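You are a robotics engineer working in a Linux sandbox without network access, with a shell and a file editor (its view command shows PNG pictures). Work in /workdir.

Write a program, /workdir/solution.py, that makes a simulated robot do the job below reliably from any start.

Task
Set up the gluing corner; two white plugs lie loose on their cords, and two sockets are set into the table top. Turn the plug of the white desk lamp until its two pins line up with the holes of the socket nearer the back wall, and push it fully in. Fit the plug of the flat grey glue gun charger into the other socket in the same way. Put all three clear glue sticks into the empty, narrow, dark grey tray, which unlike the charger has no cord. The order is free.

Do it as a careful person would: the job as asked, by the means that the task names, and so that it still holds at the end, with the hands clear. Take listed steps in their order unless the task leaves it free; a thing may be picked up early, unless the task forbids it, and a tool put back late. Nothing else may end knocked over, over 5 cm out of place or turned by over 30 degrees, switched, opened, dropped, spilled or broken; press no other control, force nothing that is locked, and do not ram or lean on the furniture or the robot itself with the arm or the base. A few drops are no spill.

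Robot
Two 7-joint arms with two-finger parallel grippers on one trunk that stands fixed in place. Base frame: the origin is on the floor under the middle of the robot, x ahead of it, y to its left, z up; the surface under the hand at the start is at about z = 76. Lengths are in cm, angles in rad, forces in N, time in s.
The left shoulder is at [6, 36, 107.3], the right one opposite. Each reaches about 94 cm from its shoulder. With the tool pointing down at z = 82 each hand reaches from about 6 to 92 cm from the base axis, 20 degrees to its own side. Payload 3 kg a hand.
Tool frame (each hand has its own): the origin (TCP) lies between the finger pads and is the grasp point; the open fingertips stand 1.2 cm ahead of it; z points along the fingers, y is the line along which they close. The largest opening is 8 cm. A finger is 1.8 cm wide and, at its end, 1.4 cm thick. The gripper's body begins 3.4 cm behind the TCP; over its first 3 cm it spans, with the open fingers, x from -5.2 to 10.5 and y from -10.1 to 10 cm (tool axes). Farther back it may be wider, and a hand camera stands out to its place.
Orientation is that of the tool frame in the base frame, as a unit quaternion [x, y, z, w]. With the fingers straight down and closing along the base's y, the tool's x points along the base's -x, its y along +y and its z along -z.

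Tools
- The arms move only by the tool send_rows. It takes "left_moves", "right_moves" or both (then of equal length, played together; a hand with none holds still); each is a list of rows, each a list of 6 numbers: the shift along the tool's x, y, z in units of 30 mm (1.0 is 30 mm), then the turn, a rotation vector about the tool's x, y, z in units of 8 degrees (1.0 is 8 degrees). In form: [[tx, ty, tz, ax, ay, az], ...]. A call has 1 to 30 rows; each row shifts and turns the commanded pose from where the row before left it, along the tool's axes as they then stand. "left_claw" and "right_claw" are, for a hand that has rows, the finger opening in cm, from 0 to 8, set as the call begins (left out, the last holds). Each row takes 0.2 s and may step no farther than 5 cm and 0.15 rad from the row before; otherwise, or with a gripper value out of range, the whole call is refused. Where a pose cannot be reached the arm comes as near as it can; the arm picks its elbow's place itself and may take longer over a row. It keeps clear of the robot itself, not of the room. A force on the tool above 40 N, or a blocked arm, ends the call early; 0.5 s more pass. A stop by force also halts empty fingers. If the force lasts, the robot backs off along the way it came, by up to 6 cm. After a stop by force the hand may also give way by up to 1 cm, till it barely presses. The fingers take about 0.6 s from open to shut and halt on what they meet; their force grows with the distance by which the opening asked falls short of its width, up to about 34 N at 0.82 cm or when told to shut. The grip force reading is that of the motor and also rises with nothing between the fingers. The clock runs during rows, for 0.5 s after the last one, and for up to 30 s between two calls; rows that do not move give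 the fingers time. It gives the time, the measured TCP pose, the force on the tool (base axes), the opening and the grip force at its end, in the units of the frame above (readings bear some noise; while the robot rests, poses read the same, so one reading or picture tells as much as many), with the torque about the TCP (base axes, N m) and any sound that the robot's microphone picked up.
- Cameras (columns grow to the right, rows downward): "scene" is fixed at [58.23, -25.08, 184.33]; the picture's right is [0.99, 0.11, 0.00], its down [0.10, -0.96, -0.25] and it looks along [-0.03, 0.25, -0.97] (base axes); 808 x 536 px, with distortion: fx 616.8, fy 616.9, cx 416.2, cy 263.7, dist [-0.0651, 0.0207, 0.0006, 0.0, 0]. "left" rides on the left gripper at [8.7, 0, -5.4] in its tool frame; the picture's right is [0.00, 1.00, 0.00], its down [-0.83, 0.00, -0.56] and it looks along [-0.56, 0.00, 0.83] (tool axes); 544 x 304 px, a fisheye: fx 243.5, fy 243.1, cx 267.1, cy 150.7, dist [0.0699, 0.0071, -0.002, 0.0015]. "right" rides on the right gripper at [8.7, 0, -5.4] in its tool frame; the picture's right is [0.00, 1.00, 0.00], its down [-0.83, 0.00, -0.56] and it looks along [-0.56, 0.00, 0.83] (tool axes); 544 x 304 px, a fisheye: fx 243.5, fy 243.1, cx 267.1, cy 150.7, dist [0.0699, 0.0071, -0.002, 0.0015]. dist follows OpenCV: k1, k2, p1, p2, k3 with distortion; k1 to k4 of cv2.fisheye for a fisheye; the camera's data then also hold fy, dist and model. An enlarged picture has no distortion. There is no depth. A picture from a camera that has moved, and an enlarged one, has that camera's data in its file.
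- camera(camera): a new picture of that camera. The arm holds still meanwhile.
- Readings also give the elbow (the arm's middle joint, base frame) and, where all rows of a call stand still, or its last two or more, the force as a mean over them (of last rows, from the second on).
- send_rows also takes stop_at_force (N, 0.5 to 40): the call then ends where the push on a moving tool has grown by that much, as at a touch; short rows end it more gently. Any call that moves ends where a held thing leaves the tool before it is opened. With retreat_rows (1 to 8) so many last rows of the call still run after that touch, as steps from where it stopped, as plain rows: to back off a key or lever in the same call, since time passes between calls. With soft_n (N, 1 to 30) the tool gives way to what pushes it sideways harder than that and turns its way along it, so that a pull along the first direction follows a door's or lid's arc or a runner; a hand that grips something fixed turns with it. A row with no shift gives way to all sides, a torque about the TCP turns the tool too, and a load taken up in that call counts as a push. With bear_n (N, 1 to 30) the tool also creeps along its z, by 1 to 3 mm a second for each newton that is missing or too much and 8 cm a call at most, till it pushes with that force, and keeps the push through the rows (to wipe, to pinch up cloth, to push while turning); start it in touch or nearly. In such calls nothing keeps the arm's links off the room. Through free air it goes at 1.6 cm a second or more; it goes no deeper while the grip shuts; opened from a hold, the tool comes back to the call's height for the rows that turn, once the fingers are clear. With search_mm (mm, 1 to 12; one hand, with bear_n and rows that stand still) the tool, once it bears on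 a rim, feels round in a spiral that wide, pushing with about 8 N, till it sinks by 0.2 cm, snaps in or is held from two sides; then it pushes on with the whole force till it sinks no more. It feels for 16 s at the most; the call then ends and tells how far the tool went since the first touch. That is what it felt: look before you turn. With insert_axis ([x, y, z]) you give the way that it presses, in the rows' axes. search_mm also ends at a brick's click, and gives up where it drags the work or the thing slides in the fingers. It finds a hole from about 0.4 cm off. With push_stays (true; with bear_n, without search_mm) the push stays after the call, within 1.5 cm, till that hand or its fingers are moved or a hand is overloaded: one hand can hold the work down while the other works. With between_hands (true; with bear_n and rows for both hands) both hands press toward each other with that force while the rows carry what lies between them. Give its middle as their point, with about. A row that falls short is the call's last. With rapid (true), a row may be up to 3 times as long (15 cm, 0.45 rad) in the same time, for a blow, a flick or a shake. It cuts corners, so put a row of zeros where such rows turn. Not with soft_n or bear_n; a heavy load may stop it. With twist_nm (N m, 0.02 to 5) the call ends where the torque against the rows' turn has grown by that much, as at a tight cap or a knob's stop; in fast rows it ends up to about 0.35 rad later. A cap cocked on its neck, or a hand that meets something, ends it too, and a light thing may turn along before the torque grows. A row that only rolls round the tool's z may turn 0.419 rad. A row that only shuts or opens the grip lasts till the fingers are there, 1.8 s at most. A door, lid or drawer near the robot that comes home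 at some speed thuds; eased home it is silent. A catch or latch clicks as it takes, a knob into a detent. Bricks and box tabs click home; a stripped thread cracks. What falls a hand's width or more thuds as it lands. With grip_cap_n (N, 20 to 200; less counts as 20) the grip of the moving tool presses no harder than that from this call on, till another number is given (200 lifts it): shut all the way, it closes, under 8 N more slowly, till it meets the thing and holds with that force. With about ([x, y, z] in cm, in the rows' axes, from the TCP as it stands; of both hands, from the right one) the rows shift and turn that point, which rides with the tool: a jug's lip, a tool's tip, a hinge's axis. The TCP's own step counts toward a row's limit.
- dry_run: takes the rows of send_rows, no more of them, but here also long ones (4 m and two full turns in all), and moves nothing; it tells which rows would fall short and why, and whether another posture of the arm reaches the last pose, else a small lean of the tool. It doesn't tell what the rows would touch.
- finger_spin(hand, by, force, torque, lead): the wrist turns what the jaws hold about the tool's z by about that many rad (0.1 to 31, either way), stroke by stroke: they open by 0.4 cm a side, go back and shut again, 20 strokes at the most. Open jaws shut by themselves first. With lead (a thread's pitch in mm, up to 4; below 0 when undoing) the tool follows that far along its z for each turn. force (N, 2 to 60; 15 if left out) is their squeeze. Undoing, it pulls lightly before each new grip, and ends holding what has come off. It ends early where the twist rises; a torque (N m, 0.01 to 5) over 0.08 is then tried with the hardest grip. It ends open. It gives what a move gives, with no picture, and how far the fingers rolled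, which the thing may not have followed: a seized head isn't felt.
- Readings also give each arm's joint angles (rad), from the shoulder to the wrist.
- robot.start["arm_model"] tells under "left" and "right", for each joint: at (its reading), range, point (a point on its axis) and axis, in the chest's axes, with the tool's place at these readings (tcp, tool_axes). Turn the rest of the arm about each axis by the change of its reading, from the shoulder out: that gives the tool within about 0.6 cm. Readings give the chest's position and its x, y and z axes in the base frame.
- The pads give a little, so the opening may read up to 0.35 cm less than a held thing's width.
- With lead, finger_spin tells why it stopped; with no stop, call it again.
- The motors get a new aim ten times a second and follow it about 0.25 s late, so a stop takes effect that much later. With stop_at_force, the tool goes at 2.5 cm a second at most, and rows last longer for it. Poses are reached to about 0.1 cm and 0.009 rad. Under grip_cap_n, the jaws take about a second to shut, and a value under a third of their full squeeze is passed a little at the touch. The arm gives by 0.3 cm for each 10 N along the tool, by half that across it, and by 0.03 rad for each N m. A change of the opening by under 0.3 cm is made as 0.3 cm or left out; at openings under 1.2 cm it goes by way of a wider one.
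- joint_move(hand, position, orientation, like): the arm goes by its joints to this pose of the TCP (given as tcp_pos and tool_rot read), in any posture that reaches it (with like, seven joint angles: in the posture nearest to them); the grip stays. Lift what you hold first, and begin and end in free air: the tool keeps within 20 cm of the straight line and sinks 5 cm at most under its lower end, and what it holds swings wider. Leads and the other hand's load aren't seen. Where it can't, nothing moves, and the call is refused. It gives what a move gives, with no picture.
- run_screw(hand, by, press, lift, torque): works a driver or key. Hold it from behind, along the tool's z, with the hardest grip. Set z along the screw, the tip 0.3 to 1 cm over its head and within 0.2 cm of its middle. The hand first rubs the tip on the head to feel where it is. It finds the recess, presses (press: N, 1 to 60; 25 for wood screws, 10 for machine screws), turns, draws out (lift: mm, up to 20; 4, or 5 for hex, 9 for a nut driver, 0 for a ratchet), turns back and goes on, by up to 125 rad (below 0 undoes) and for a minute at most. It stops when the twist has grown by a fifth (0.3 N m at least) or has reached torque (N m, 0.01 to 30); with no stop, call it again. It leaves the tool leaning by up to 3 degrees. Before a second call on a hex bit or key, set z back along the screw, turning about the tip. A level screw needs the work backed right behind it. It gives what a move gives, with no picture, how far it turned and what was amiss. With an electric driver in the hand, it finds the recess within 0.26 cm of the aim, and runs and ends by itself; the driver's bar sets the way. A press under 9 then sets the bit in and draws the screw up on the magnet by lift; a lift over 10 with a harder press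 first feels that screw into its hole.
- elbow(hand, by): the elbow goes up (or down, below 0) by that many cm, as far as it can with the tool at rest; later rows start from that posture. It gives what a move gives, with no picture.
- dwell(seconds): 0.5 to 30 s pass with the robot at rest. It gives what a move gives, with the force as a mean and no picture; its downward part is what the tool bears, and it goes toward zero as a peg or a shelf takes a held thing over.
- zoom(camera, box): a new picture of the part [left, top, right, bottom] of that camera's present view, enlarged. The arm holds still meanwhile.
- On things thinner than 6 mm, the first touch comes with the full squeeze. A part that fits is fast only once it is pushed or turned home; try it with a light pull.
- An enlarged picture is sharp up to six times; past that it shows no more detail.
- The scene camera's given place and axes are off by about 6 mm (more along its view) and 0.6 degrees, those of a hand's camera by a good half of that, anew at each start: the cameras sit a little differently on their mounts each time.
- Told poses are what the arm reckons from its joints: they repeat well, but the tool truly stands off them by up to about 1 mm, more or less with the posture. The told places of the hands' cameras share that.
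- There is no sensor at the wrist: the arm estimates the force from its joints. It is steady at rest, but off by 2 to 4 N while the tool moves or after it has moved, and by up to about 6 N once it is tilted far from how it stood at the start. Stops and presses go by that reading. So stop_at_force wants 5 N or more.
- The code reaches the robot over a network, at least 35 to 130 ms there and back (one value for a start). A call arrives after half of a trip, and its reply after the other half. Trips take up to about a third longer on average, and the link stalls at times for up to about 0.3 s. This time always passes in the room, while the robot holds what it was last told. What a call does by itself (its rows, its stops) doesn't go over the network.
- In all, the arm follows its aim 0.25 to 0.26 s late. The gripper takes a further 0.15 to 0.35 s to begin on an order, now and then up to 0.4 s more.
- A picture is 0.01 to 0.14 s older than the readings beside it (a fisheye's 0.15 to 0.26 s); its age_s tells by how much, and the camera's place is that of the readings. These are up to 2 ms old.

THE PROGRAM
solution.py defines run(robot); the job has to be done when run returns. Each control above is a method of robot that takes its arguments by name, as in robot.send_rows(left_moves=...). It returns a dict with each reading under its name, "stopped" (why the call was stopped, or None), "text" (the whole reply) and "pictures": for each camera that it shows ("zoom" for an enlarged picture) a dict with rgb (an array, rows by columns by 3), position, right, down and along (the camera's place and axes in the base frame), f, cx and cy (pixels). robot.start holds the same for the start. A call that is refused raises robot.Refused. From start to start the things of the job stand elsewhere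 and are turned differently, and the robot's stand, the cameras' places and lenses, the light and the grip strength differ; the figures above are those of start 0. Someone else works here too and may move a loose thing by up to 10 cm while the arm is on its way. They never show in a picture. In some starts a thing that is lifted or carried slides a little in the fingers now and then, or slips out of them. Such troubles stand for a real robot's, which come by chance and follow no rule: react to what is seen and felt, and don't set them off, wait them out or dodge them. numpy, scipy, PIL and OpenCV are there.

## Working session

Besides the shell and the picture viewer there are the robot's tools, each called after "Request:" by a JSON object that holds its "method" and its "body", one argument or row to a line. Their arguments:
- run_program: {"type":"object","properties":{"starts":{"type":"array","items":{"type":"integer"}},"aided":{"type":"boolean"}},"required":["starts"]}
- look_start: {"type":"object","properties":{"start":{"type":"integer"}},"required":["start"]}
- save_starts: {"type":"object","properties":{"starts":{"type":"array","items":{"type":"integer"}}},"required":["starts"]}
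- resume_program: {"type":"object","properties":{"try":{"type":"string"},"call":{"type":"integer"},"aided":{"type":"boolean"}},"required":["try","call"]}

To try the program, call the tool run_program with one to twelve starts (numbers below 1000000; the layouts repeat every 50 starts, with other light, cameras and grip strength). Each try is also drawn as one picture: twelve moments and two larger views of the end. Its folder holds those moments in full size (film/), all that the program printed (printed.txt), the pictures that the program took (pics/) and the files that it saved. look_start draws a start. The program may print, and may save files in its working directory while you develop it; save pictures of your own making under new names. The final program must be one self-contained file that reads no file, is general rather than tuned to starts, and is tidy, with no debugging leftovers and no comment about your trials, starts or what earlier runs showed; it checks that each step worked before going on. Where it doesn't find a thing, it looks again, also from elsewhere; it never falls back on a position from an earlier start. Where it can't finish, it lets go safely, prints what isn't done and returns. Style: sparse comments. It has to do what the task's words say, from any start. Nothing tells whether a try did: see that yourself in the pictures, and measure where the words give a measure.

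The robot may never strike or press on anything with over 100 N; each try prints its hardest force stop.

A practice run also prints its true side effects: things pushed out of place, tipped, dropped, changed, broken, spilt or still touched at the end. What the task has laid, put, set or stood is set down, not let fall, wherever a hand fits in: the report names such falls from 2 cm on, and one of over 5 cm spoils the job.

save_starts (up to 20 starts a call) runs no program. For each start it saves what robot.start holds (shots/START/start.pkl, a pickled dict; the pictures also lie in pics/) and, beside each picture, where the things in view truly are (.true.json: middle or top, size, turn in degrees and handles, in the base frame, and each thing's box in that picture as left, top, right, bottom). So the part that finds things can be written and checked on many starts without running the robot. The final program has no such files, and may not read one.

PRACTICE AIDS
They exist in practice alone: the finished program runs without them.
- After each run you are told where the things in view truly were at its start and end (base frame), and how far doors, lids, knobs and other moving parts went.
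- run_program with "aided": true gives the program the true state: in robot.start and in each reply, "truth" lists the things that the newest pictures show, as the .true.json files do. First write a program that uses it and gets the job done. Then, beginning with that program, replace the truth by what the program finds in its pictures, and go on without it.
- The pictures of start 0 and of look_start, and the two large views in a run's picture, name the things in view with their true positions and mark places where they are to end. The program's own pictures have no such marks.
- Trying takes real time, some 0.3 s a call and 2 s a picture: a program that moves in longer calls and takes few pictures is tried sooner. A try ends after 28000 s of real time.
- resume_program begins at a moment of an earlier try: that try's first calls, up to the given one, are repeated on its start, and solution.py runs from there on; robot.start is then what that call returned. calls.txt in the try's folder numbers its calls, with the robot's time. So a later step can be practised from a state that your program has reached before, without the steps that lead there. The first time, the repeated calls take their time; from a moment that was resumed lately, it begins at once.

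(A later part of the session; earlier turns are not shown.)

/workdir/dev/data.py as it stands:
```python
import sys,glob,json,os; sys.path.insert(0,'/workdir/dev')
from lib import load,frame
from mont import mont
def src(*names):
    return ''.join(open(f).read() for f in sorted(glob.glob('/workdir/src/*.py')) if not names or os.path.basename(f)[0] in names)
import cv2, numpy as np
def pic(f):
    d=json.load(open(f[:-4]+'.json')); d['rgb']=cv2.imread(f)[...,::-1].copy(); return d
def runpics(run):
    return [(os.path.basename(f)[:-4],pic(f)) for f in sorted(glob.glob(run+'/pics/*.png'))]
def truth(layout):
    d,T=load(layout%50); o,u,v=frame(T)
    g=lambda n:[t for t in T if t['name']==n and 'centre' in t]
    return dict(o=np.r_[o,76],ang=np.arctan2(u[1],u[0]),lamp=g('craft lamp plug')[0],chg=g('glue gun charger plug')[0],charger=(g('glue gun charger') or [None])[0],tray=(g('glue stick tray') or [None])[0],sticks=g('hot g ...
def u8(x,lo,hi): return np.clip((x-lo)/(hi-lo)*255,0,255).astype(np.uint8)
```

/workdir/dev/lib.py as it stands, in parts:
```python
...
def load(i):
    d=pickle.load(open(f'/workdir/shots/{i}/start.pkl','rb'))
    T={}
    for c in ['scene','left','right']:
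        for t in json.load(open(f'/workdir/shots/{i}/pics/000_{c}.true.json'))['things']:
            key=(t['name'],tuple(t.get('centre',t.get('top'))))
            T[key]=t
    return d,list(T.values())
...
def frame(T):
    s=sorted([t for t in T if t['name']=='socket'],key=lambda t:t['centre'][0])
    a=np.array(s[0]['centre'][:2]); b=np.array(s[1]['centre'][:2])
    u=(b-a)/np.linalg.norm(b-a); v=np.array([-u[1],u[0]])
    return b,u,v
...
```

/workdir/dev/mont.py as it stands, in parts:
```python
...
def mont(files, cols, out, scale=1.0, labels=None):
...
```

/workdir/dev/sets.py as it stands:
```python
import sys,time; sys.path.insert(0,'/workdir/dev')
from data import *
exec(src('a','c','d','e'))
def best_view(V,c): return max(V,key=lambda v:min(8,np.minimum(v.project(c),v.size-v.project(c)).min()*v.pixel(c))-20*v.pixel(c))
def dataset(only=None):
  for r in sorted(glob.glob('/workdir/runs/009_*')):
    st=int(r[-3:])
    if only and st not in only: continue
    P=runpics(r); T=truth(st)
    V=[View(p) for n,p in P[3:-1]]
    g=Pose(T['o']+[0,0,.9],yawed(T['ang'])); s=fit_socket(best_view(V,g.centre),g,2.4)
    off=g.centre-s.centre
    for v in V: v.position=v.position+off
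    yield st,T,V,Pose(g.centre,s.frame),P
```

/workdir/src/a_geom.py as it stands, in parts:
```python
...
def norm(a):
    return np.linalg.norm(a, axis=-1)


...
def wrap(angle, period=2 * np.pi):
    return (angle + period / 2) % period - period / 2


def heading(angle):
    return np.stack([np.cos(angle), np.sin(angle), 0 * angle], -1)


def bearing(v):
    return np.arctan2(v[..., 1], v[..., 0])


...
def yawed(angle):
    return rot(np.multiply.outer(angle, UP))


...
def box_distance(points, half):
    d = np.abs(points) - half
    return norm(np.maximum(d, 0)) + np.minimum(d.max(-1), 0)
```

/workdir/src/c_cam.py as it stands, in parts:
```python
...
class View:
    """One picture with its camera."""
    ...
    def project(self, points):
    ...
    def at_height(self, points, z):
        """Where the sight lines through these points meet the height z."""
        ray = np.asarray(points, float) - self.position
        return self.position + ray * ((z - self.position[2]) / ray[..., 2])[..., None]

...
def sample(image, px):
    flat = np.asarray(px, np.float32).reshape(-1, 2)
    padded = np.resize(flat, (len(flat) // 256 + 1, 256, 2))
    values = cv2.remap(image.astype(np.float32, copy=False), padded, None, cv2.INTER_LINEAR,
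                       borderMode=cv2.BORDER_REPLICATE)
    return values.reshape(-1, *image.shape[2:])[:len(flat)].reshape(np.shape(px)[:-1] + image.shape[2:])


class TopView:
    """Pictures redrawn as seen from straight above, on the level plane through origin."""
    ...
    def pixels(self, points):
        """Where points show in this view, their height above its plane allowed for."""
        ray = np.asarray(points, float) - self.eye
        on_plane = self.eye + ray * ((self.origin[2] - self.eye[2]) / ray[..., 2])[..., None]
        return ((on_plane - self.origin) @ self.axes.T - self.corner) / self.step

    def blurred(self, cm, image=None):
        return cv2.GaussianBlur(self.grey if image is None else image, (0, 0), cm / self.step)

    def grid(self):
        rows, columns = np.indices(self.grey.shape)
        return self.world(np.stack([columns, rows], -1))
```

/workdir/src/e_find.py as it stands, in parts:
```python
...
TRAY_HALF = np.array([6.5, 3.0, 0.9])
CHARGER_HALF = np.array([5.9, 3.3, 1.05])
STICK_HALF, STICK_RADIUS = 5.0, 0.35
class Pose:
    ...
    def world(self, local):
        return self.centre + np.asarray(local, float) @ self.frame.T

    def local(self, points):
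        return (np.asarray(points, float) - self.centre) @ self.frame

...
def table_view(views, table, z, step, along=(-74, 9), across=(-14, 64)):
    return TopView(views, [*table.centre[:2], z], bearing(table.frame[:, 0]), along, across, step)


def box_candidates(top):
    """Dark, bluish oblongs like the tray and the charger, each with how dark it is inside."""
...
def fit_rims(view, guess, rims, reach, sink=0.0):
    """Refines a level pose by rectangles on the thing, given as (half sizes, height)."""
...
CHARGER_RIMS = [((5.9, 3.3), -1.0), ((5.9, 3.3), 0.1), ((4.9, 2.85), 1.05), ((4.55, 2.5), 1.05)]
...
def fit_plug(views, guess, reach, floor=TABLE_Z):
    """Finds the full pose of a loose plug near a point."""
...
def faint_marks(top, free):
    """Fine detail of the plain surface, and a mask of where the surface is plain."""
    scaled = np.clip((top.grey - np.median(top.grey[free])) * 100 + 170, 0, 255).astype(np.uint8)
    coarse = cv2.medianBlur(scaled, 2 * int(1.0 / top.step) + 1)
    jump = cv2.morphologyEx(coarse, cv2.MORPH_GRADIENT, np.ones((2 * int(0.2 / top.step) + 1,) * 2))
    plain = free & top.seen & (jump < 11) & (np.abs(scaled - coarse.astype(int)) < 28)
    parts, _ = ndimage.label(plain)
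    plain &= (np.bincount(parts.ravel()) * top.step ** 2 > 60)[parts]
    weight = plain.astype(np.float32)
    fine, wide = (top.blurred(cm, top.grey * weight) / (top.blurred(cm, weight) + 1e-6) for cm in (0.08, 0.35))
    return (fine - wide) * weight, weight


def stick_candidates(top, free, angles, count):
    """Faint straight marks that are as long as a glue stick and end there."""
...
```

```bash
cd /workdir && cat >> src/e_find.py <<'E'
def fit_stick(view, guess):
    """Refines a stick's place; the score tells how crisp and how well bounded its mark is."""
    step = 0.05
    top = TopView([view], guess.centre, bearing(guess.frame[:, 0]), (-9, 9.01), (-3, 3.01), step)
    fine, weight = faint_marks(top, top.seen)
    along, across = np.arange(-180, 181) * step, np.arange(-40, 41) * step

    def strip(image, slope):
        px = np.stack(np.broadcast_arrays(along + 9, across[:, None] + 3 + slope * along), -1)
        return sample(image, px / step)

    def profile(patch, valid, span):
        return (patch * valid)[:, span].sum(1) / (valid[:, span].sum(1) + 10)

    middle, core = np.abs(along) < 4, np.abs(across) < 1.0
    slope = max(np.linspace(-0.08, 0.08, 33),
                key=lambda s: norm(np.diff(profile(strip(fine, s), strip(weight, s), middle))[core[1:]]))
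    patch, valid = strip(fine, slope), strip(weight, slope)
    shape = profile(patch, valid, middle)
    crisp = shape - ndimage.gaussian_filter1d(shape, 0.1 / step)
    energy = ndimage.uniform_filter1d(crisp ** 2, int(0.9 / step))
    offset = across[(ndimage.gaussian_filter1d(energy, 4) * core).argmax()]
    near = np.abs(across - offset) < 0.6
    presence = shape[near] @ patch[near] / (shape[near] @ shape[near] + 1e-12)
    evidence = np.clip(presence - 0.5, -0.6, 0.6) * valid[near].mean(0) ** 2
    fit = ndimage.uniform_filter1d(evidence, int(2 * STICK_HALF / step) + 1, mode="constant")
    shift = along[(fit - 0.001 * along ** 2).argmax()]
    inside = np.abs(along - shift) < STICK_HALF
    ends = np.abs(np.abs(along - shift) - STICK_HALF - 1.5) < 1.2
    bounded = evidence[inside].mean() - (evidence + 0.5 * valid[near].mean(0) ** 2)[ends].mean()
    floor = np.median(np.abs(crisp[np.abs(across - offset) > 0.9])) + 1e-4
    stick = Pose(guess.world([shift, offset + slope * shift, 0]), guess.frame @ yawed(slope))
    stick.q = (crisp[near].std() / floor, crisp[near].std() / (shape[near].std() + 1e-9), shape[near].std() * 100, bounded)
    return stick


E
cat > dev/t_stick.py <<'E'
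import sys; sys.path.insert(0,'/workdir/dev')
from sets import *
A=[];B=[]
for st,T,V,table,P in dataset():
    tray=max(box_candidates(table_view(V,table,77.0,0.2)),key=lambda b:b.score+b.dark*.3)
    top=table_view(V,table,76.3,0.1,(-76,-25),(-12,64))
    G=top.grid(); L=table.local(G); free=(L[...,0]>-73)&(L[...,1]>-9)&(box_distance(tray.local(G)[...,:2],TRAY_HALF[:2])>0.8)
    S=stick_candidates(top,free,np.radians(np.arange(0,180,2.5)),6)
    for c in S:
        f=fit_stick(best_view(V,c.centre),c)
        e,t=min([(norm(c.centre-t['centre']),t) for t in T['sticks']],key=lambda a:a[0])
        (A if e<3 else B).append([st,c.score,*f.q,*(f.local(t['centre'])[:2] if e<3 else table.local(c.centre)[:2])])
np.set_printoptions(precision=2,suppress=True,linewidth=150)
A=np.array(A);B=np.array(B)
print(len(A),'\n',A.min(0),'\n',np.percentile(A,15,axis=0),'\n',np.median(A,0),'\n',A.max(0)); print(A[np.argsort(A[:,2])[:5]]); print(B[(B[:,2]>2.5)&(B[:,5]>.1)])
print('hand')
for st,T,V,table,P in dataset():
    v=View(P[-1][1]); t=min(T['sticks'],key=lambda t:norm(v.project(t['centre'])-272))
    top=TopView([v],t['centre'],0,(-12,12),(-12,12),.1)
    S=stick_candidates(top,top.seen,np.radians(np.arange(0,180,2.5)),3)
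    c=min(S,key=lambda c:norm(c.centre-t['centre'])); f=fit_stick(v,c)
    print(st,S.index(c),np.array([c.score,*f.q]),c.local(t['centre'])[:2],f.local(t['centre'])[:2],round(wrap(np.degrees(bearing(f.frame[:,0]))-t['yaw'],180)))
E
python3 dev/t_stick.py
```

```text
36 
 [102.     0.54   7.42   0.15   1.09   0.01  -4.73  -0.78] 
 [103.25   0.61   8.97   0.2    1.28   0.42  -0.67  -0.38] 
 [107.5    0.68  12.47   0.26   1.63   0.47   0.07  -0.07] 
 [143.     0.77  38.43   0.44   2.72   0.56   1.3    0.89]
[[120.     0.61   7.42   0.2    1.5    0.49   0.61  -0.36]
 [108.     0.57   8.38   0.28   2.09   0.07  -4.73  -0.38]
 [108.     0.6    8.39   0.25   1.4    0.42  -0.14   0.27]
 [108.     0.69   8.53   0.22   1.57   0.46   0.39   0.25]
 [107.     0.68   8.8    0.24   1.85   0.44   0.15   0.37]]
[[106.     0.53  16.21   0.37   1.48   0.11 -57.    17.1 ]
 [107.     0.55   2.63   0.1    0.69   0.29 -54.6   56.1 ]
 [108.     0.69  11.65   0.23   1.69   0.36 -41.3   54.3 ]
 [120.     0.43  10.32   0.21   1.57   0.53 -29.6   54.4 ]]
hand
102 0 [0.75 7.95 0.27 1.16 0.49] [0.18 0.48] [-0.02  0.38] 0
103 0 [ 0.57 20.59  0.35  2.67  0.48] [-0.65  0.18] [-0.1   0.18] 0
104 1 [ 0.52 20.05  0.25  1.48  0.54] [-0.1   0.35] [-0.  -0.1] -1
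105 0 [ 0.69 12.69  0.27  1.24  0.46] [ 0.64 -0.04] [ 0.14 -0.03] 0
106 0 [ 0.69 14.48  0.26  1.74  0.35] [0.86 0.03] [0.36 0.28] 0
107 0 [ 0.67 10.55  0.18  1.76  0.52] [ 0.25 -0.43] [-0.05 -0.28] 0
108 0 [0.71 6.53 0.15 1.04 0.52] [-0.   -0.78] [ 0.1  -0.38] 0
111 0 [ 0.67 10.49  0.23  1.79  0.5 ] [-0.82  0.12] [-0.31 -0.24] 0
118 0 [ 0.66 12.37  0.22  2.13  0.54] [ 0.59 -0.43] [-0.06 -0.38] 1
120 1 [ 0.65 11.22  0.26  2.05  0.35] [0.43 0.58] [-0.07  0.73] 0
138 0 [ 0.65 20.59  0.22  2.61  0.49] [0.25 0.26] [-0.05  0.46] 0
143 0 [ 0.59 17.63  0.23  2.35  0.37] [-0.38 -0.15] [ 0.41 -0.2 ] -1
```

```bash
cd /workdir && ls src dev && python3 - <<'E'
s=open('/workdir/src/e_find.py').read()
old=s[s.index("    shift = along[(fit - 0.001"):]
new='''    shift = along[(fit - 0.001 * along ** 2 - (np.abs(along) > 2)).argmax()]
    inside = np.abs(along - shift) < STICK_HALF
    ends = np.abs(np.abs(along - shift) - STICK_HALF - 1.5) < 1.2
    known = valid[near].mean(0) ** 2
    bounded = (evidence[inside].sum() / (known[inside].sum() + 1)
               - (evidence + 0.5 * known)[ends].sum() / (known[ends].sum() + 1))
    floor = np.median(np.abs(crisp[np.abs(across - offset) > 0.9])) + 1e-4
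    yellow = strip(np.log((top.rgb[..., 1] + 6) / (top.rgb[..., 2] + 6)), slope)
    sides = [(np.abs(across - offset - s) < 0.3)[:, None] & inside & (valid > 0.9) for s in (-1, 1)]
    border = abs(np.median(yellow[sides[0]]) - np.median(yellow[sides[1]])) if min(map(np.sum, sides)) > 500 else 0
    score = min(crisp[near].std() / floor / 7, shape[near].std() / 0.01, bounded / 0.35, 0.02 / (border + 1e-6), 1)
    return Pose(guess.world([shift, offset + slope * shift, 0]), guess.frame @ yawed(slope), score)


'''
open('/workdir/src/e_find.py','w').write(s.replace(old,new))
s=open('/workdir/dev/t_stick.py').read()
s=s.replace('*f.q','f.score').replace("print(A[np.argsort(A[:,2])[:5]]); print(B[(B[:,2]>2.5)&(B[:,5]>.1)])","print(A[np.argsort(A[:,2])[:3]]); print(B[(B[:,2]>.3)])").replace(",'\\n',np.percentile(A,15,axis=0),'\\n',np.median(A,0)","")
open('/workdir/dev/t_stick.py','w').write(s)
E
python3 dev/t_stick.py
```

```text
dev:
a.png
core0.py
data.py
e1.py
e2.py
e3.py
e4.py
kin0.py
lib.py
m0.png
m12.png
m16.png
m4.png
m8.png
mm.py
mont.py
sets.py
t0.png
t1.png
t_pad.py
t_plug.py
t_scene.py
t_sock.py
t_stick.py

src:
a_geom.py
b_kin.py
c_cam.py
d_fit.py
e_find.py
36 
 [102.     0.54   0.04  -1.93  -0.78] 
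 [143.     0.77   1.     1.3    0.89]
[[138.     0.54   0.04   1.3   -0.59]
 [108.     0.57   0.16  -1.93  -0.38]
 [103.     0.7    0.94   0.15   0.08]]
[[102.     0.69   0.36 -51.9   25.3 ]
 [103.     0.71   0.75 -57.1   16.4 ]
 [103.     0.54   0.49 -53.3   25.4 ]
 [104.     0.69   0.84 -39.7    8.9 ]
 [105.     0.7    0.73 -57.4   39.5 ]
 [105.     0.53   0.66 -66.3   36.1 ]
 [106.     0.53   1.   -57.    17.1 ]
 [107.     0.64   0.79 -46.5   18.6 ]
 [107.     0.55   0.38 -54.6   56.1 ]
 [107.     0.49   0.39 -55.7   21.6 ]
 [108.     0.71   0.77 -54.6   17.5 ]
 [111.     0.62   0.84 -48.    31.2 ]
 [118.     0.66   0.42 -29.     1.2 ]
 [120.     0.57   0.71 -48.2   23.8 ]
 [138.     0.73   0.57 -46.    19.7 ]
 [143.     0.61   0.86 -50.2   12.6 ]]
hand
102 0 [0.75 1.  ] [0.18 0.48] [-0.02  0.38] 0
103 0 [0.57 1.  ] [-0.65  0.18] [-0.1   0.18] 0
104 1 [0.52 1.  ] [-0.1   0.35] [-0.  -0.1] -1
105 0 [0.69 1.  ] [ 0.64 -0.04] [ 0.14 -0.03] 0
106 0 [0.69 0.99] [0.86 0.03] [0.36 0.28] 0
107 0 [0.67 1.  ] [ 0.25 -0.43] [-0.05 -0.28] 0
108 0 [0.71 0.93] [-0.   -0.78] [ 0.1  -0.38] 0
111 0 [0.67 1.  ] [-0.82  0.12] [-0.31 -0.24] 0
118 0 [0.66 1.  ] [ 0.59 -0.43] [-0.06 -0.38] 1
120 1 [0.65 1.  ] [0.43 0.58] [-0.07  0.73] 0
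138 0 [0.65 1.  ] [0.25 0.26] [-0.05  0.46] 0
143 0 [0.59 1.  ] [-0.38 -0.15] [ 0.41 -0.2 ] -1
```

```bash
cd /workdir && python3 - <<'E'
import sys; sys.path.insert(0,'/workdir/dev')
from sets import *
ims=[]
for st,T,V,table,P in dataset((108,138,106)):
    t=min(T['sticks'],key=lambda t:table.local(t['centre'])[0])
    g=Pose(t['centre'],yawed(np.radians(t['yaw'])))
    if st==106: g=Pose(table.world([-57,17.1,-.6]),yawed(np.radians(T['tray']['yaw'])))
    v=best_view(V,g.centre)
    top=TopView([v],g.centre,bearing(g.frame[:,0]),(-9,9.01),(-3,3.01),.05)
    f,w=faint_marks(top,top.seen)
    ims+=[(255*(top.rgb[...,::-1]/255)**.8).astype(np.uint8),u8(f,-.05,.05),u8(w,0,1)]
    print(st,table.local(g.centre),fit_stick(v,g).score)
mont(ims,3,'dev/a.png',1.3)
E
```

```text
106 [-57.   17.1  -0.6] 0.7105665
108 [-71.75483184  22.16989192  -0.6       ] 0.15907912
138 [-70.06207484  29.53719129  -0.6       ] 0.17768545
```

View /workdir/dev/a.png

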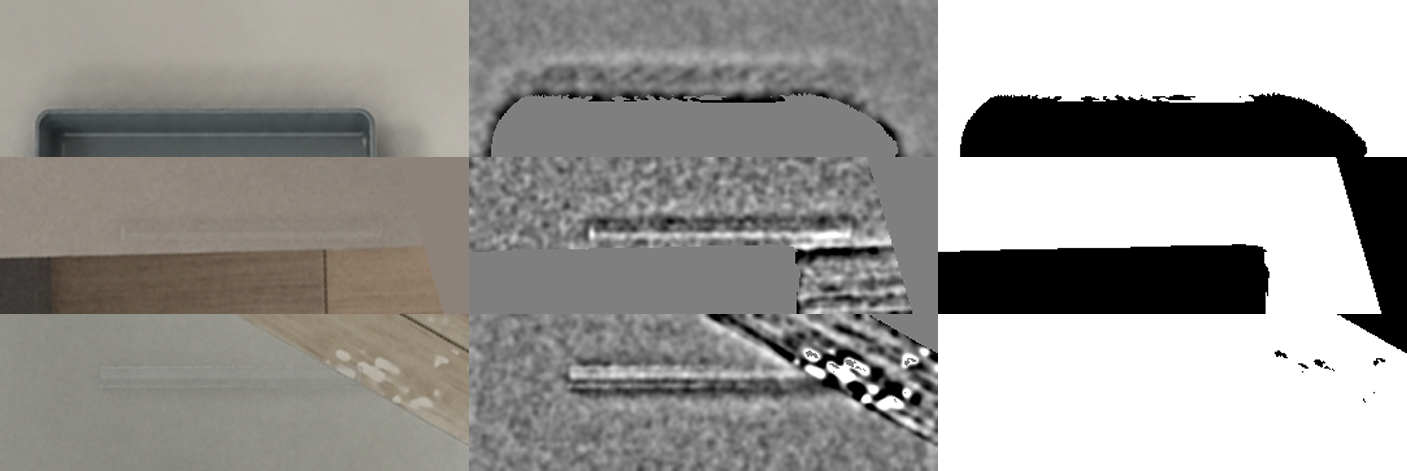

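```bash
cd /workdir && python3 - <<'E'
s=open('/workdir/src/e_find.py').read()
old=s[s.index("    plain = free & top.seen & (jump"):s.index("    weight = plain.astype")]
new='''    tint = top.blurred(0.15, top.blue)
    plain = free & top.seen & (jump < 11) & (np.abs(scaled - coarse.astype(int)) < 28)
    plain &= ndimage.binary_erosion(np.abs(tint - np.percentile(tint[free], 65)) < 0.08, border_value=1,
                                    iterations=int(0.2 / top.step) + 1)
    parts, _ = ndimage.label(plain)
    plain &= (np.bincount(parts.ravel()) * top.step ** 2 > 15)[parts]
'''
open('/workdir/src/e_find.py','w').write(s.replace(old,new))
E
python3 dev/t_stick.py | head -8
cat > src/f_cord.py <<'E'
# ---------------------------------------------------------------- cords

CORD_LENGTH = 22.0
CORD_STEP = 0.5
CORD_TURNS = 32
LAMP_MIDDLE = np.array([-3.0, 25.0, -0.9])
LAMP_OUTLET = np.array([-3.5, 17.0, -0.3])


def cord_maps(top):
    """For each direction, how much each place looks like a light cord running that way."""
    reach = int(0.9 / top.step)
    y, x = np.mgrid[-reach:reach + 1, -reach:reach + 1] * top.step
    maps = []
    for angle in np.arange(CORD_TURNS // 2) * 2 * np.pi / CORD_TURNS:
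        along, across = x * np.cos(angle) + y * np.sin(angle), y * np.cos(angle) - x * np.sin(angle)
        bands = [np.exp(-0.5 * ((across - at) / width) ** 2 - 0.5 * (along / 0.25) ** 2)
                 for at, width in ((0, 0.12), (-0.42, 0.08), (0.42, 0.08))]
        middle, left, right = (cv2.filter2D(top.grey, -1, band / band.sum()) for band in bands)
        maps.append(np.minimum(middle - left, middle - right))
    maps = np.array(maps)
    best = maps.max(0)
    return np.tanh(np.maximum(maps, 0) / 0.08) * (np.maximum(maps, 0) / (np.maximum(best, 0) + 0.005)) ** 2


def trace_cord(top, maps, covered, start, way, length):
    """The likeliest paths of a cord from a point on, step by step; covered places count as neutral."""
    px, turn = top.pixels(start)[None], np.array([bearing(way) - top.angle])
    gain, steps = np.zeros(1), []
    bends = np.array([-0.9, -0.6, -0.4, -0.2, 0, 0.2, 0.4, 0.6, 0.9, np.pi])
    cost = np.minimum(1.2 * bends ** 2 + 0.2 * np.abs(bends), 3.0)
    size = np.array(top.grey.shape[::-1])
    for _ in range(int(length / CORD_STEP)):
        parent = np.repeat(np.arange(len(px)), len(bends))
        turn = (turn[:, None] + bends).ravel()
        px = px[parent] + heading(turn)[:, :2] * CORD_STEP / top.step
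        column, row = np.clip(np.rint(px).astype(int), 0, size - 1).T
        k = np.rint(turn / (2 * np.pi) * CORD_TURNS).astype(int) % CORD_TURNS
        look = maps[k % len(maps), row, column]
        look = np.where(covered[row, column], np.maximum(look, 0.35), look)
        gain = (gain[:, None] - cost).ravel() + 2 * (np.minimum(look, 0.6) - 0.6)
        order = np.argsort(-gain)
        cell = (np.rint(px[order] * top.step / 0.25) @ [1, 1000] * CORD_TURNS + k[order]).astype(int)
        keep = order[np.sort(np.unique(cell, return_index=True)[1])[:6000]]
        px, turn, gain = px[keep], turn[keep], gain[keep]
        steps.append((top.world(px), turn + top.angle, gain, parent[keep]))
    return steps


def cord_to(steps, end):
    """The traced path that best ends at a point after about a cord's length, with its score."""
    options = []
    for n, (points, _, gain, _) in enumerate(steps):
        length = (n + 1) * CORD_STEP
        value = gain - 4 * np.maximum(norm((points - end)[:, :2]) - 0.8, 0)
        value -= max(CORD_LENGTH - 4 - length, 0) + 2 * max(length - CORD_LENGTH - 1, 0)
        options.append((value.max(), n, value.argmax()))
    score, n, k = max(options)
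    path = []
    for points, _, _, parent in steps[n::-1]:
        path.append(points[k])
        k = parent[k]
    return score, np.array(path[::-1])


E
cat > dev/t_cord.py <<'E'
import sys; sys.path.insert(0,'/workdir/dev')
from sets import *
exec(src('f'))
ims=[];lab=[]
for st,T,V,table,P in dataset():
    plugs=[fit_plug([best_view(V,np.array(T[k]['centre']))],np.array(T[k]['centre'])+[0,0,.9],0.8) for k in ('lamp','chg')]
    B=box_candidates(table_view(V,table,77.0,0.2))
    F=[fit_rims(best_view(V,b.centre),b,CHARGER_RIMS,1,0.3) for b in B[1:]]
    ch=max(zip(B[1:],F),key=lambda a:a[0].score+a[1].score-a[0].dark*.5)[1]
    t=time.time()
    top=table_view(V,table,77.0,0.08,(-45,9),(-14,30)); M=cord_maps(top); G=top.grid()
    cov=box_distance(ch.local(G)[...,:2],CHARGER_HALF[:2])<0.4
    for p in plugs: cov|=box_distance(p.local(V[0].at_height(G,p.centre[2]))[...,:2],PLUG_HALF[:2])<0.6
    im=(255*(top.rgb[...,::-1]/255)**.8).astype(np.uint8).copy(); res=[]
    for i,p in enumerate(plugs):
        S=trace_cord(top,M,cov,p.world(SLEEVE_END),-p.frame[:,1],CORD_LENGTH+4)
        r=[cord_to(S,table.world(LAMP_OUTLET)),max((cord_to(S,ch.world([s*5.9,0,-.4])) for s in (-1,1)),key=lambda a:a[0])]
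        res.append([(round(a,1),len(b)*.5) for a,b in r])
        for q in top.pixels(r[i][1]): cv2.circle(im,tuple(q.astype(int)),2,((0,0,255),(0,200,0))[i],-1)
    cv2.polylines(im,[top.pixels(ch.world(np.array([[1,1,0],[1,-1,0],[-1,-1,0],[-1,1,0]])*CHARGER_HALF)).astype(np.int32)],True,(255,0,0),1)
    print(st,'margin %.1f'%(res[0][0][0]+res[1][1][0]-res[0][1][0]-res[1][0][0]),np.array(res).tolist(),'%.1fs'%(time.time()-t))
    ims.append(im); lab.append(st)
mont(ims,4,'dev/a.png',0.58,lab)
E
python3 dev/t_cord.py
```

```text
36 
 [102.     0.58   0.94  -0.87  -0.78] 
 [143.     0.77   1.     0.92   0.9 ]
[[103.     0.7    0.94   0.15   0.08]
 [102.     0.75   1.    -0.13  -0.2 ]
 [102.     0.72   1.    -0.23  -0.26]]
[[102.     0.7    0.63 -59.2   19.  ]
 [102.     0.69   0.36 -51.9   25.3 ]
102 margin 58.0 [[[-9.0, 21.0], [-37.5, 17.0]], [[-34.3, 23.5], [-4.8, 18.0]]] 1.7s
103 margin 88.0 [[[-3.2, 20.5], [-10.7, 17.5]], [[-82.7, 26.0], [-2.2, 19.0]]] 1.6s
104 margin 127.8 [[[-5.3, 21.0], [-97.9, 17.5]], [[-40.6, 12.5], [-5.4, 18.0]]] 1.7s
105 margin 23.9 [[[-11.4, 18.0], [-12.5, 17.5]], [[-28.3, 23.0], [-5.5, 18.5]]] 1.7s
106 margin 4.6 [[[-11.0, 15.5], [-9.6, 18.0]], [[-8.8, 24.0], [-2.8, 18.5]]] 1.9s
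107 margin 5.5 [[[-8.7, 18.0], [-9.6, 18.0]], [[-10.5, 24.0], [-5.9, 18.5]]] 1.7s
108 margin 34.2 [[[-1.8, 20.5], [-1.7, 18.0]], [[-39.2, 26.0], [-4.9, 19.0]]] 1.8s
111 margin 69.0 [[[-9.0, 18.5], [-55.5, 17.5]], [[-28.0, 7.0], [-5.5, 18.0]]] 1.9s
118 margin 0.6 [[[-5.0, 21.0], [-6.2, 22.5]], [[-6.2, 18.0], [-6.8, 16.0]]] 2.0s
120 margin 7.8 [[[-9.6, 18.5], [-8.1, 19.0]], [[-18.6, 26.0], [-9.3, 17.5]]] 1.9s
138 margin 3.5 [[[-4.3, 20.5], [-6.1, 20.5]], [[-3.8, 17.5], [-2.1, 18.0]]] 1.8s
143 margin 6.3 [[[-2.9, 20.0], [-13.1, 22.5]], [[-4.4, 18.0], [-8.3, 23.0]]] 1.9s
```

View /workdir/dev/a.png

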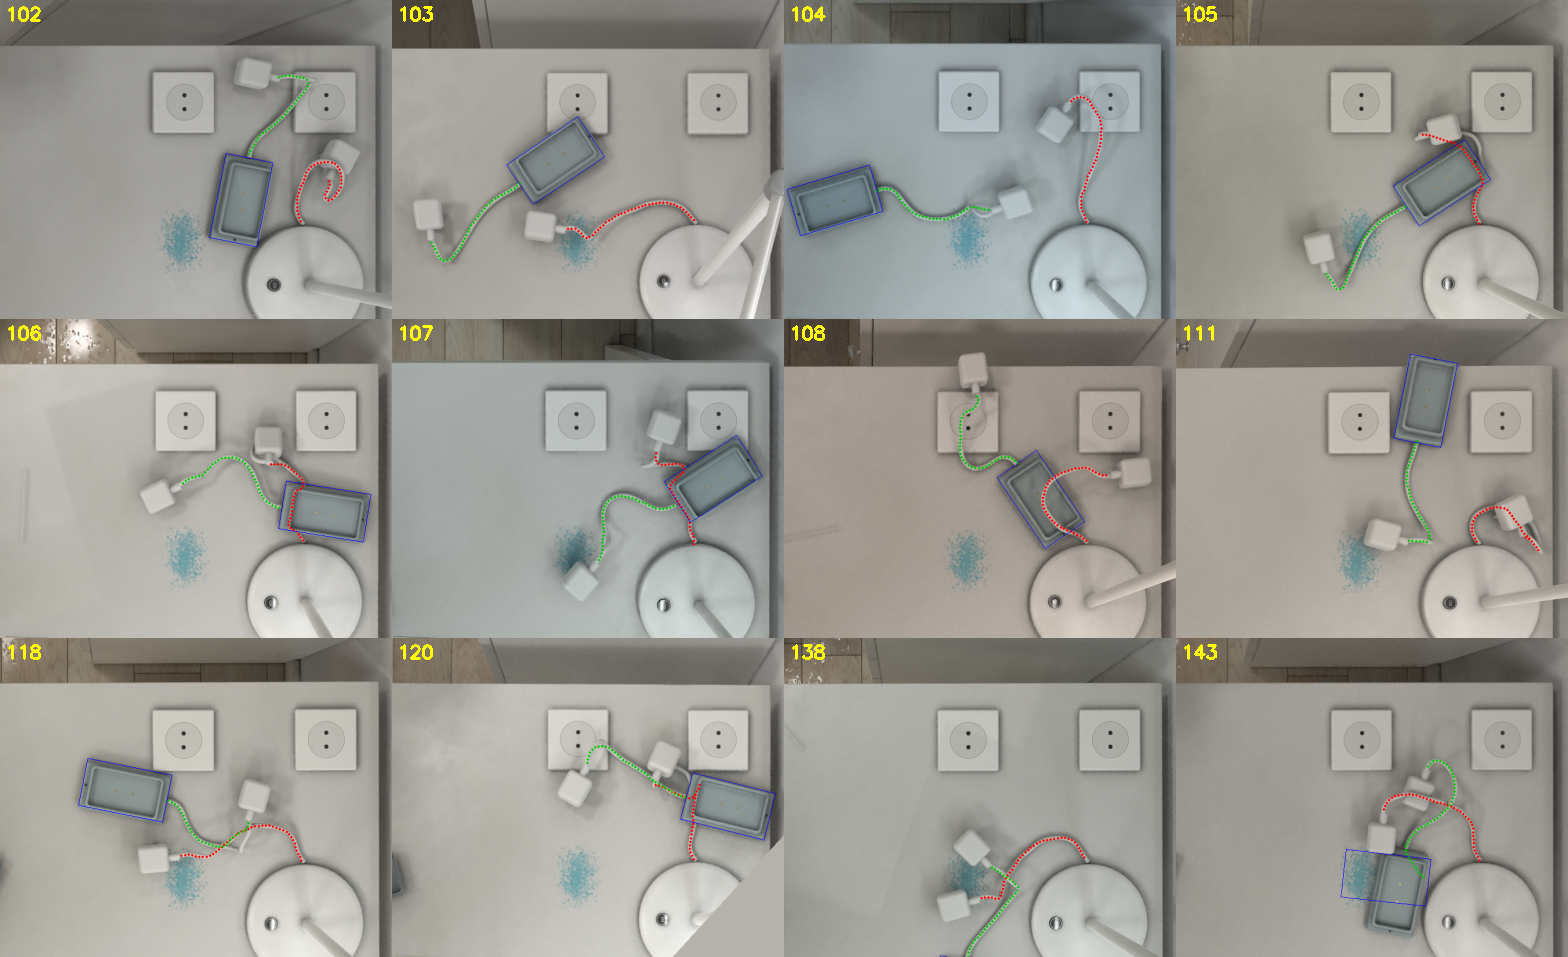

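```bash
cd /workdir && python3 - <<'E'
import sys; sys.path.insert(0,'/workdir/dev')
from sets import *
ims=[]
for i in (27,48,32,44):
    T=truth(i); v=View(T['start']['pictures']['scene']); tb=Pose(T['o'],yawed(T['ang']))
    top=table_view([v],tb,78,0.13,(-60,14),(-48,36)); ims.append(top.rgb[...,::-1].astype(np.uint8)[:, :])
mont(ims,4,'dev/a.png',0.69,[27,48,32,44])
for i in (0,27,48):
    d,A=load(i); T=truth(i); tb=Pose(T['o'],yawed(T['ang'])); seen=set()
    print(i)
    for t in A:
        if t['name'] in seen or (i and not any(k in t['name'] for k in ('lamp','charger'))): continue
        seen.add(t['name']); c=t.get('centre',t.get('top'))
        print('  ',t['name'],tb.local(c).round(0)[:2].tolist(),t.get('size'),t.get('foot_top_z',c[2]),round(t.get('yaw',0)-np.degrees(T['ang'])))
E
```

```text
0
   glue gun charger plug [-30.0, -3.0] [3.6, 4.0, 4.3] [76.0, 80.3] 163
   socket [-20.0, -0.0] [8.4, 8.4, 2.2] [74.7, 76.9] -91
   craft lamp plug [-21.0, 20.0] [3.6, 4.0, 4.3] [74.9, 80.7] -161
   hot glue stick [-52.0, 44.0] [10.0, 0.7, 0.7] [76.0, 76.7] -42
   glue stick tray [-57.0, 18.0] [11.6, 4.6] 76.2 -162
   silicone glue mat [-36.0, 43.0] [24.0, 19.0, 0.1] [76.0, 76.1] -88
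   glue gun charger cord [-29.0, 6.0] None 77.2 1
   glue gun charger [-32.0, 18.0] [11.8, 6.6, 2.1] [76.0, 78.1] -91
   glue gun trigger [-57.0, 66.0] None 83.6 1
   cordless glue gun [-56.0, 64.0] [15.2, 4.6, 12.8] [76.0, 88.8] -91
   lamp arm [-9.0, 47.0] None 117.2 1
   plain butterfly candle holder [-6.0, 45.0] [12.8, 8.5, 10.7] [76.0, 86.7] -99
27
   glue gun charger plug [-12.0, -6.0] [3.6, 4.0, 4.3] [75.8, 80.5] 54
   craft lamp plug [-15.0, 10.0] [3.6, 4.0, 4.3] [76.0, 80.3] 112
   glue gun charger [-19.0, -21.0] [11.8, 6.6, 2.1] [88.0, 90.7] 58
   lamp key [-8.0, 25.0] None 78.0 6
   lamp arm [-9.0, 47.0] None 117.2 6
   craft lamp [-3.0, 25.0] [15.9, 15.9, 39.8] [76.0, 115.8] -90
   glue gun charger cord [-11.0, -12.0] None 83.0 6
48
   glue gun charger plug [-12.0, 3.0] [3.6, 4.0, 4.3] [75.1, 80.8] 47
   craft lamp plug [-13.0, -7.0] [3.6, 4.0, 4.3] [75.9, 80.4] 85
   craft lamp [-21.0, -23.0] [15.9, 15.9, 39.8] [88.1, 128.4] 57
   craft lamp cord [-11.0, -11.0] None 83.1 4
```

View /workdir/dev/a.png

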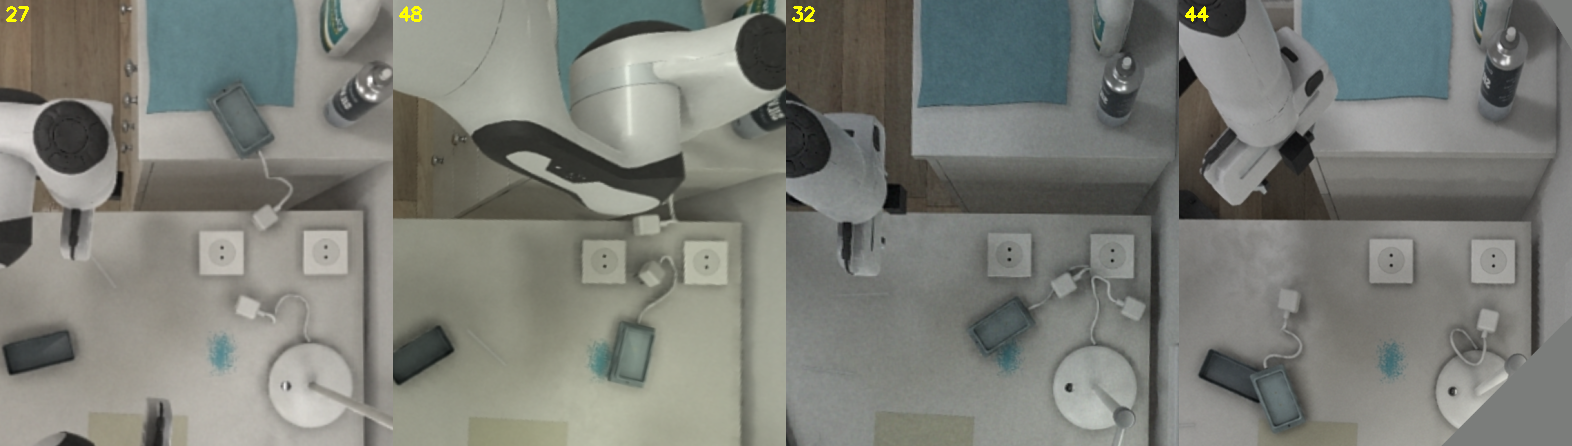

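```bash
cd /workdir && python3 - <<'E'
import sys; sys.path.insert(0,'/workdir/dev')
from sets import *
d,A=load(0)
print({h:np.round(d['arm_model'][h]['range'],2).tolist() for h in ('left','right')})
import collections
C=collections.defaultdict(list)
for i in range(50):
    d,A=load(i); T=truth(i); tb=Pose(T['o'],yawed(T['ang']))
    for t in A:
        if 'centre' in t and 'size' in t: C[t['name']].append([*tb.local(t['centre'])[:2],*t['size'],t['foot_top_z'][1],wrap(t['yaw']-np.degrees(T['ang']),180)])
for k,v in C.items():
    v=np.array(v); print(k,len(v),np.median(v,0).round(0).tolist(),v.min(0)[:2].round(),v.max(0)[:2].round())
E
sed -n 1,60p runs/007_start0/printed.txt | cut -c1-260
```

```text
{'left': [[-2.86, 2.86], [-1.73, 1.73], [-2.86, 2.86], [0.1, 3.04], [-2.86, 2.86], [-0.58, 3.12], [-3.65, 2.08]], 'right': [[-2.86, 2.86], [-1.73, 1.73], [-2.86, 2.86], [0.1, 3.04], [-2.86, 2.86], [-0.58, 3.12], [-3.65, 2.08]]}
glue gun charger plug 50 [-24.0, 7.0, 4.0, 4.0, 4.0, 80.0, 10.0] [-54.  -6.] [-9. 21.]
socket 100 [-10.0, 0.0, 8.0, 8.0, 2.0, 77.0, 89.0] [-20.  -0.] [0. 0.]
craft lamp plug 50 [-11.0, 12.0, 4.0, 4.0, 4.0, 80.0, 3.0] [-25.  -7.] [ 4. 29.]
hot glue stick 150 [-61.0, 25.0, 10.0, 1.0, 1.0, 77.0, -3.0] [-72.  -8.] [-39.  55.]
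silicone glue mat 36 [-36.0, 43.0, 24.0, 19.0, 0.0, 76.0, -88.0] [-36.  42.] [-36.  43.]
glue gun charger 40 [-32.0, 18.0, 12.0, 7.0, 2.0, 78.0, -10.0] [-50. -21.] [-10.  26.]
cordless glue gun 16 [-57.0, 64.0, 15.0, 5.0, 13.0, 89.0, -90.0] [-57.  64.] [-56.  64.]
glue stick tray 44 [-53.0, 21.0, 13.0, 6.0, 2.0, 78.0, -8.0] [-69.  16.] [-48.  41.]
plain butterfly candle holder 18 [-7.0, 45.0, 13.0, 8.0, 11.0, 87.0, 82.0] [-7. 45.] [-6. 45.]
silver spray paint 25 [-2.0, -23.0, 6.0, 6.0, 16.0, 104.0, 90.0] [ -2. -23.] [ -1. -23.]
craft lamp 7 [-3.0, 25.0, 16.0, 16.0, 40.0, 116.0, 90.0] [-21. -23.] [-3. 25.]
spray bottle 15 [-3.0, -37.0, 11.0, 6.0, 27.0, 115.0, 90.0] [ -3. -37.] [ -2. -37.]
short candle glass 5 [-12.0, 64.0, 7.0, 7.0, 6.0, 82.0, -90.0] [-12.  64.] [-12.  65.]
[5.4] go err [ 0.    0.05 -0.01] 0.3deg: p [62.0, -19.95, 97.99] F [-0.2, 1.2, 1.4] T [-0.12, -0.03, -0.05] gap 0.0 
      j [0.157, 0.206, 0.126, 2.049, -0.031, 0.888, -2.819] margin 21.20 elbow [20.09, -32.69, 136.6] [5.061, -0.873]
[7.6] go err [-0.01 -0.09  0.05] 0.0deg: p [79.99, -20.09, 92.05] F [0.0, 1.8, -2.4] T [-0.23, 0.01, 0.0] gap 0.0 
      j [0.559, 0.703, -0.459, 1.822, -0.513, -0.105, -2.269] margin 16.44 elbow [30.09, -25.3, 126.61] [5.934, -1.92]
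[9.0] go err [-0.   -0.05  0.01] 0.2deg: p [87.9, -19.9, 82.01] F [0.1, 2.5, -3.8] T [-0.15, -0.17, -0.21] gap 0.0 
      j [0.354, 1.096, -0.288, 1.328, -0.483, -0.023, -2.304] margin 6.98 elbow [36.6, -27.21, 114.7] [5.585, -1.745]
[10.5] go err [ 0.09 -0.02 -0.02] 0.2deg: p [90.99, -19.94, 79.98] F [0.1, 2.6, -1.1] T [-0.32, 0.01, -0.13] gap 0.0 
      j [0.267, 1.248, -0.19, 1.07, -0.469, 0.079, -2.381] margin 3.63 elbow [37.79, -28.91, 109.59] [5.411, -1.571]
[11.7] go err [-0.01 -0.01 -0.01] 0.3deg: p [91.89, -19.96, 79.99] F [1.3, 2.0, -2.9] T [-0.16, -0.04, -0.04] gap 0.0 
      j [0.237, 1.288, -0.145, 0.99, -0.464, 0.117, -2.429] margin 2.69 elbow [37.99, -29.51, 108.29] [5.411, -1.396]
[12.7] go err [-0.03  0.01 -0.04] 0.2deg: p [92.87, -19.96, 79.96] F [0.5, 2.8, -4.3] T [-0.38, -0.29, -0.03] gap 0.0 
      j [0.22, 1.34, -0.117, 0.885, -0.45, 0.171, -2.461] margin 1.75 elbow [38.1, -29.79, 106.52] [5.236, -1.396]
[13.5] go err [0.04 0.05 0.1 ] 0.1deg: p [93.44, -19.94, 80.1] F [1.6, 2.4, -1.7] T [-0.27, 0.01, -0.08] gap 0.0 
      j [0.208, 1.375, -0.096, 0.817, -0.442, 0.202, -2.489] margin 1.28 elbow [38.08, -30.12, 105.41] [5.236, -1.222]
[14.4] go err [-0.11 -0.01 -0.08] 0.1deg: p [93.79, -20.01, 79.92] F [0.5, 3.5, -4.1] T [-0.31, -0.04, -0.13] gap 0.0 
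      j [0.197, 1.415, -0.077, 0.749, -0.431, 0.232, -2.515] margin 0.81 elbow [38.01, -30.2, 104.1] [5.236, -1.222]
[15.2] go err [ 0.07 -0.04  0.01] 0.3deg: p [94.47, -20.05, 80.01] F [1.8, 2.4, -3.1] T [-0.3, 0.07, -0.15] gap 0.0 
      j [0.182, 1.485, -0.037, 0.618, -0.408, 0.291, -2.583] margin 0.34 elbow [37.7, -30.51, 101.79] [5.061, -1.047]
[16.3] go err [-0.13  0.04  0.06] 0.2deg: p [94.77, -19.99, 80.06] F [1.4, 0.8, -3.1] T [-0.07, -0.03, 0.06] gap 0.0 
      j [0.222, 1.581, -0.154, 0.456, -0.185, 0.349, -2.681] margin -0.13 elbow [37.0, -30.31, 98.84] [0.175, 0.0]
[17.2] go err [-0.64  0.01  0.02] 0.2deg: p [94.76, -20.03, 80.02] F [1.3, 0.9, -3.4] T [-0.08, -0.04, 0.07] gap 0.0 
      ['right hand out of reach, approached as far as the arm can: row 1 (row 1: the arm is stretched; short by 0.8 cm and 0.0 rad)']
      j [0.222, 1.581, -0.154, 0.456, -0.187, 0.351, -2.679] margin -0.61 elbow [37.0, -30.31, 98.84] [4.887, -1.047]
[21.0] go err [-0.03  0.03 -0.05] 0.3deg: p [79.97, 8.03, 91.95] F [0.4, 0.6, -1.4] T [-0.01, 0.04, -0.15] gap 8.0 
[24.6] go err [-0.05 -0.01  0.02] 0.5deg: p [52.95, 20.99, 98.02] F [0.5, 0.1, 0.4] T [0.13, -0.16, -0.19] gap 8.0 
[25.9] go err [ 0.01 -0.05  0.02] 0.2deg: p [91.41, -19.99, 80.02] F [2.1, 2.1, -2.8] T [-0.11, 0.05, -0.05] gap 0.0 
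      j [0.312, 1.271, -0.244, 1.058, -0.237, 0.072, -2.552] margin 3.16 elbow [37.58, -27.89, 109.0] [5.411, -1.396]
[27.3] bear: p [91.41, -20.01, 78.41] F [2.16, 2.85, -1.23] T [-0.1, -0.02, 0.01] gap 0.0 stopped in row 5 (right hand): the force on the tool passed its limit at 40 N (the reading
      ['stops so far: 1, the hardest at 40 N']
[0.924, -0.013, 0.382, 0.004] [0.307, 1.316, -0.244, 1.012, -0.239, 0.073, -2.543]
[28.2] go err [-0.06  0.07 -0.09] 0.2deg: p [91.34, -19.87, 81.91] F [2.2, 2.4, -2.8] T [-0.24, 0.05, -0.06] gap 0.0 
      ['stops so far: 1, the hardest at 40 N']
      j [0.312, 1.215, -0.232, 1.107, -0.26, 0.08, -2.548] margin 3.67 elbow [37.4, -27.89, 110.8] [5.411, -1.396]
[29.1] go err [ 0.06 -0.04  0.04] 0.2deg: p [92.96, -20.01, 80.04] F [0.9, 1.9, -4.2] T [-0.16, -0.15, -0.06] gap 0.0 
      ['stops so far: 1, the hardest at 40 N']
      j [0.269, 1.346, -0.194, 0.897, -0.251, 0.155, -2.58] margin 1.75 elbow [37.93, -28.89, 106.51] [5.236, -1.396]
[30.6] push: p [92.96, -19.96, 78.52] F [1.18, 2.07, -3.12] T [-0.14, -0.09, -0.11] gap 0.0 
      ['stops so far: 1, the hardest at 40 N']
[0.924, -0.013, 0.382, 0.004] [0.264, 1.398, -0.195, 0.84, -0.251, 0.159, -2.574]
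[32.0] push: p [92.98, -19.95, 78.43] F [1.26, 1.64, 1.32] T [-0.19, 0.15, -0.02] gap 0.0 
      ['stops so far: 1, the hardest at 40 N']
[0.924, -0.013, 0.383, 0.004] [0.264, 1.405, -0.195, 0.831, -0.251, 0.159, -2.573]
[33.4] push: p [92.98, -19.94, 78.43] F [-2.77, 1.52, 6.04] T [-0.2, 0.19, -0.02] gap 0.0 
      ['stops so far: 1, the hardest at 40 N']
[0.923, -0.013, 0.383, 0.003] [0.262, 1.407, -0.195, 0.829, -0.253, 0.157, -2.573]
[34.9] push: p [92.98, -19.94, 78.42] F [-6.15, 0.52, 10.52] T [-0.22, 0.23, -0.05] gap 0.0 
      ['stops so far: 1, the hardest at 40 N']
[0.923, -0.013, 0.384, 0.003] [0.262, 1.408, -0.195, 0.827, -0.253, 0.157, -2.571]
[36.3] push: p [92.98, -19.94, 78.42] F [-9.77, -0.59, 14.99] T [-0.25, 0.28, -0.05] gap 0.0 
      ['stops so far: 1, the hardest at 40 N']
[0.923, -0.013, 0.385, 0.003] [0.264, 1.41, -0.197, 0.824, -0.253, 0.155, -2.569]
[37.8] push: p [92.97, -19.94, 78.42] F [-13.63, -1.63, 19.64] T [-0.27, 0.31, -0.06] gap 0.0 
      ['stops so far: 1, the hardest at 40 N']
[0.922, -0.013, 0.386, 0.004] [0.264, 1.412, -0.197, 0.822, -0.255, 0.155, -2.567]
```

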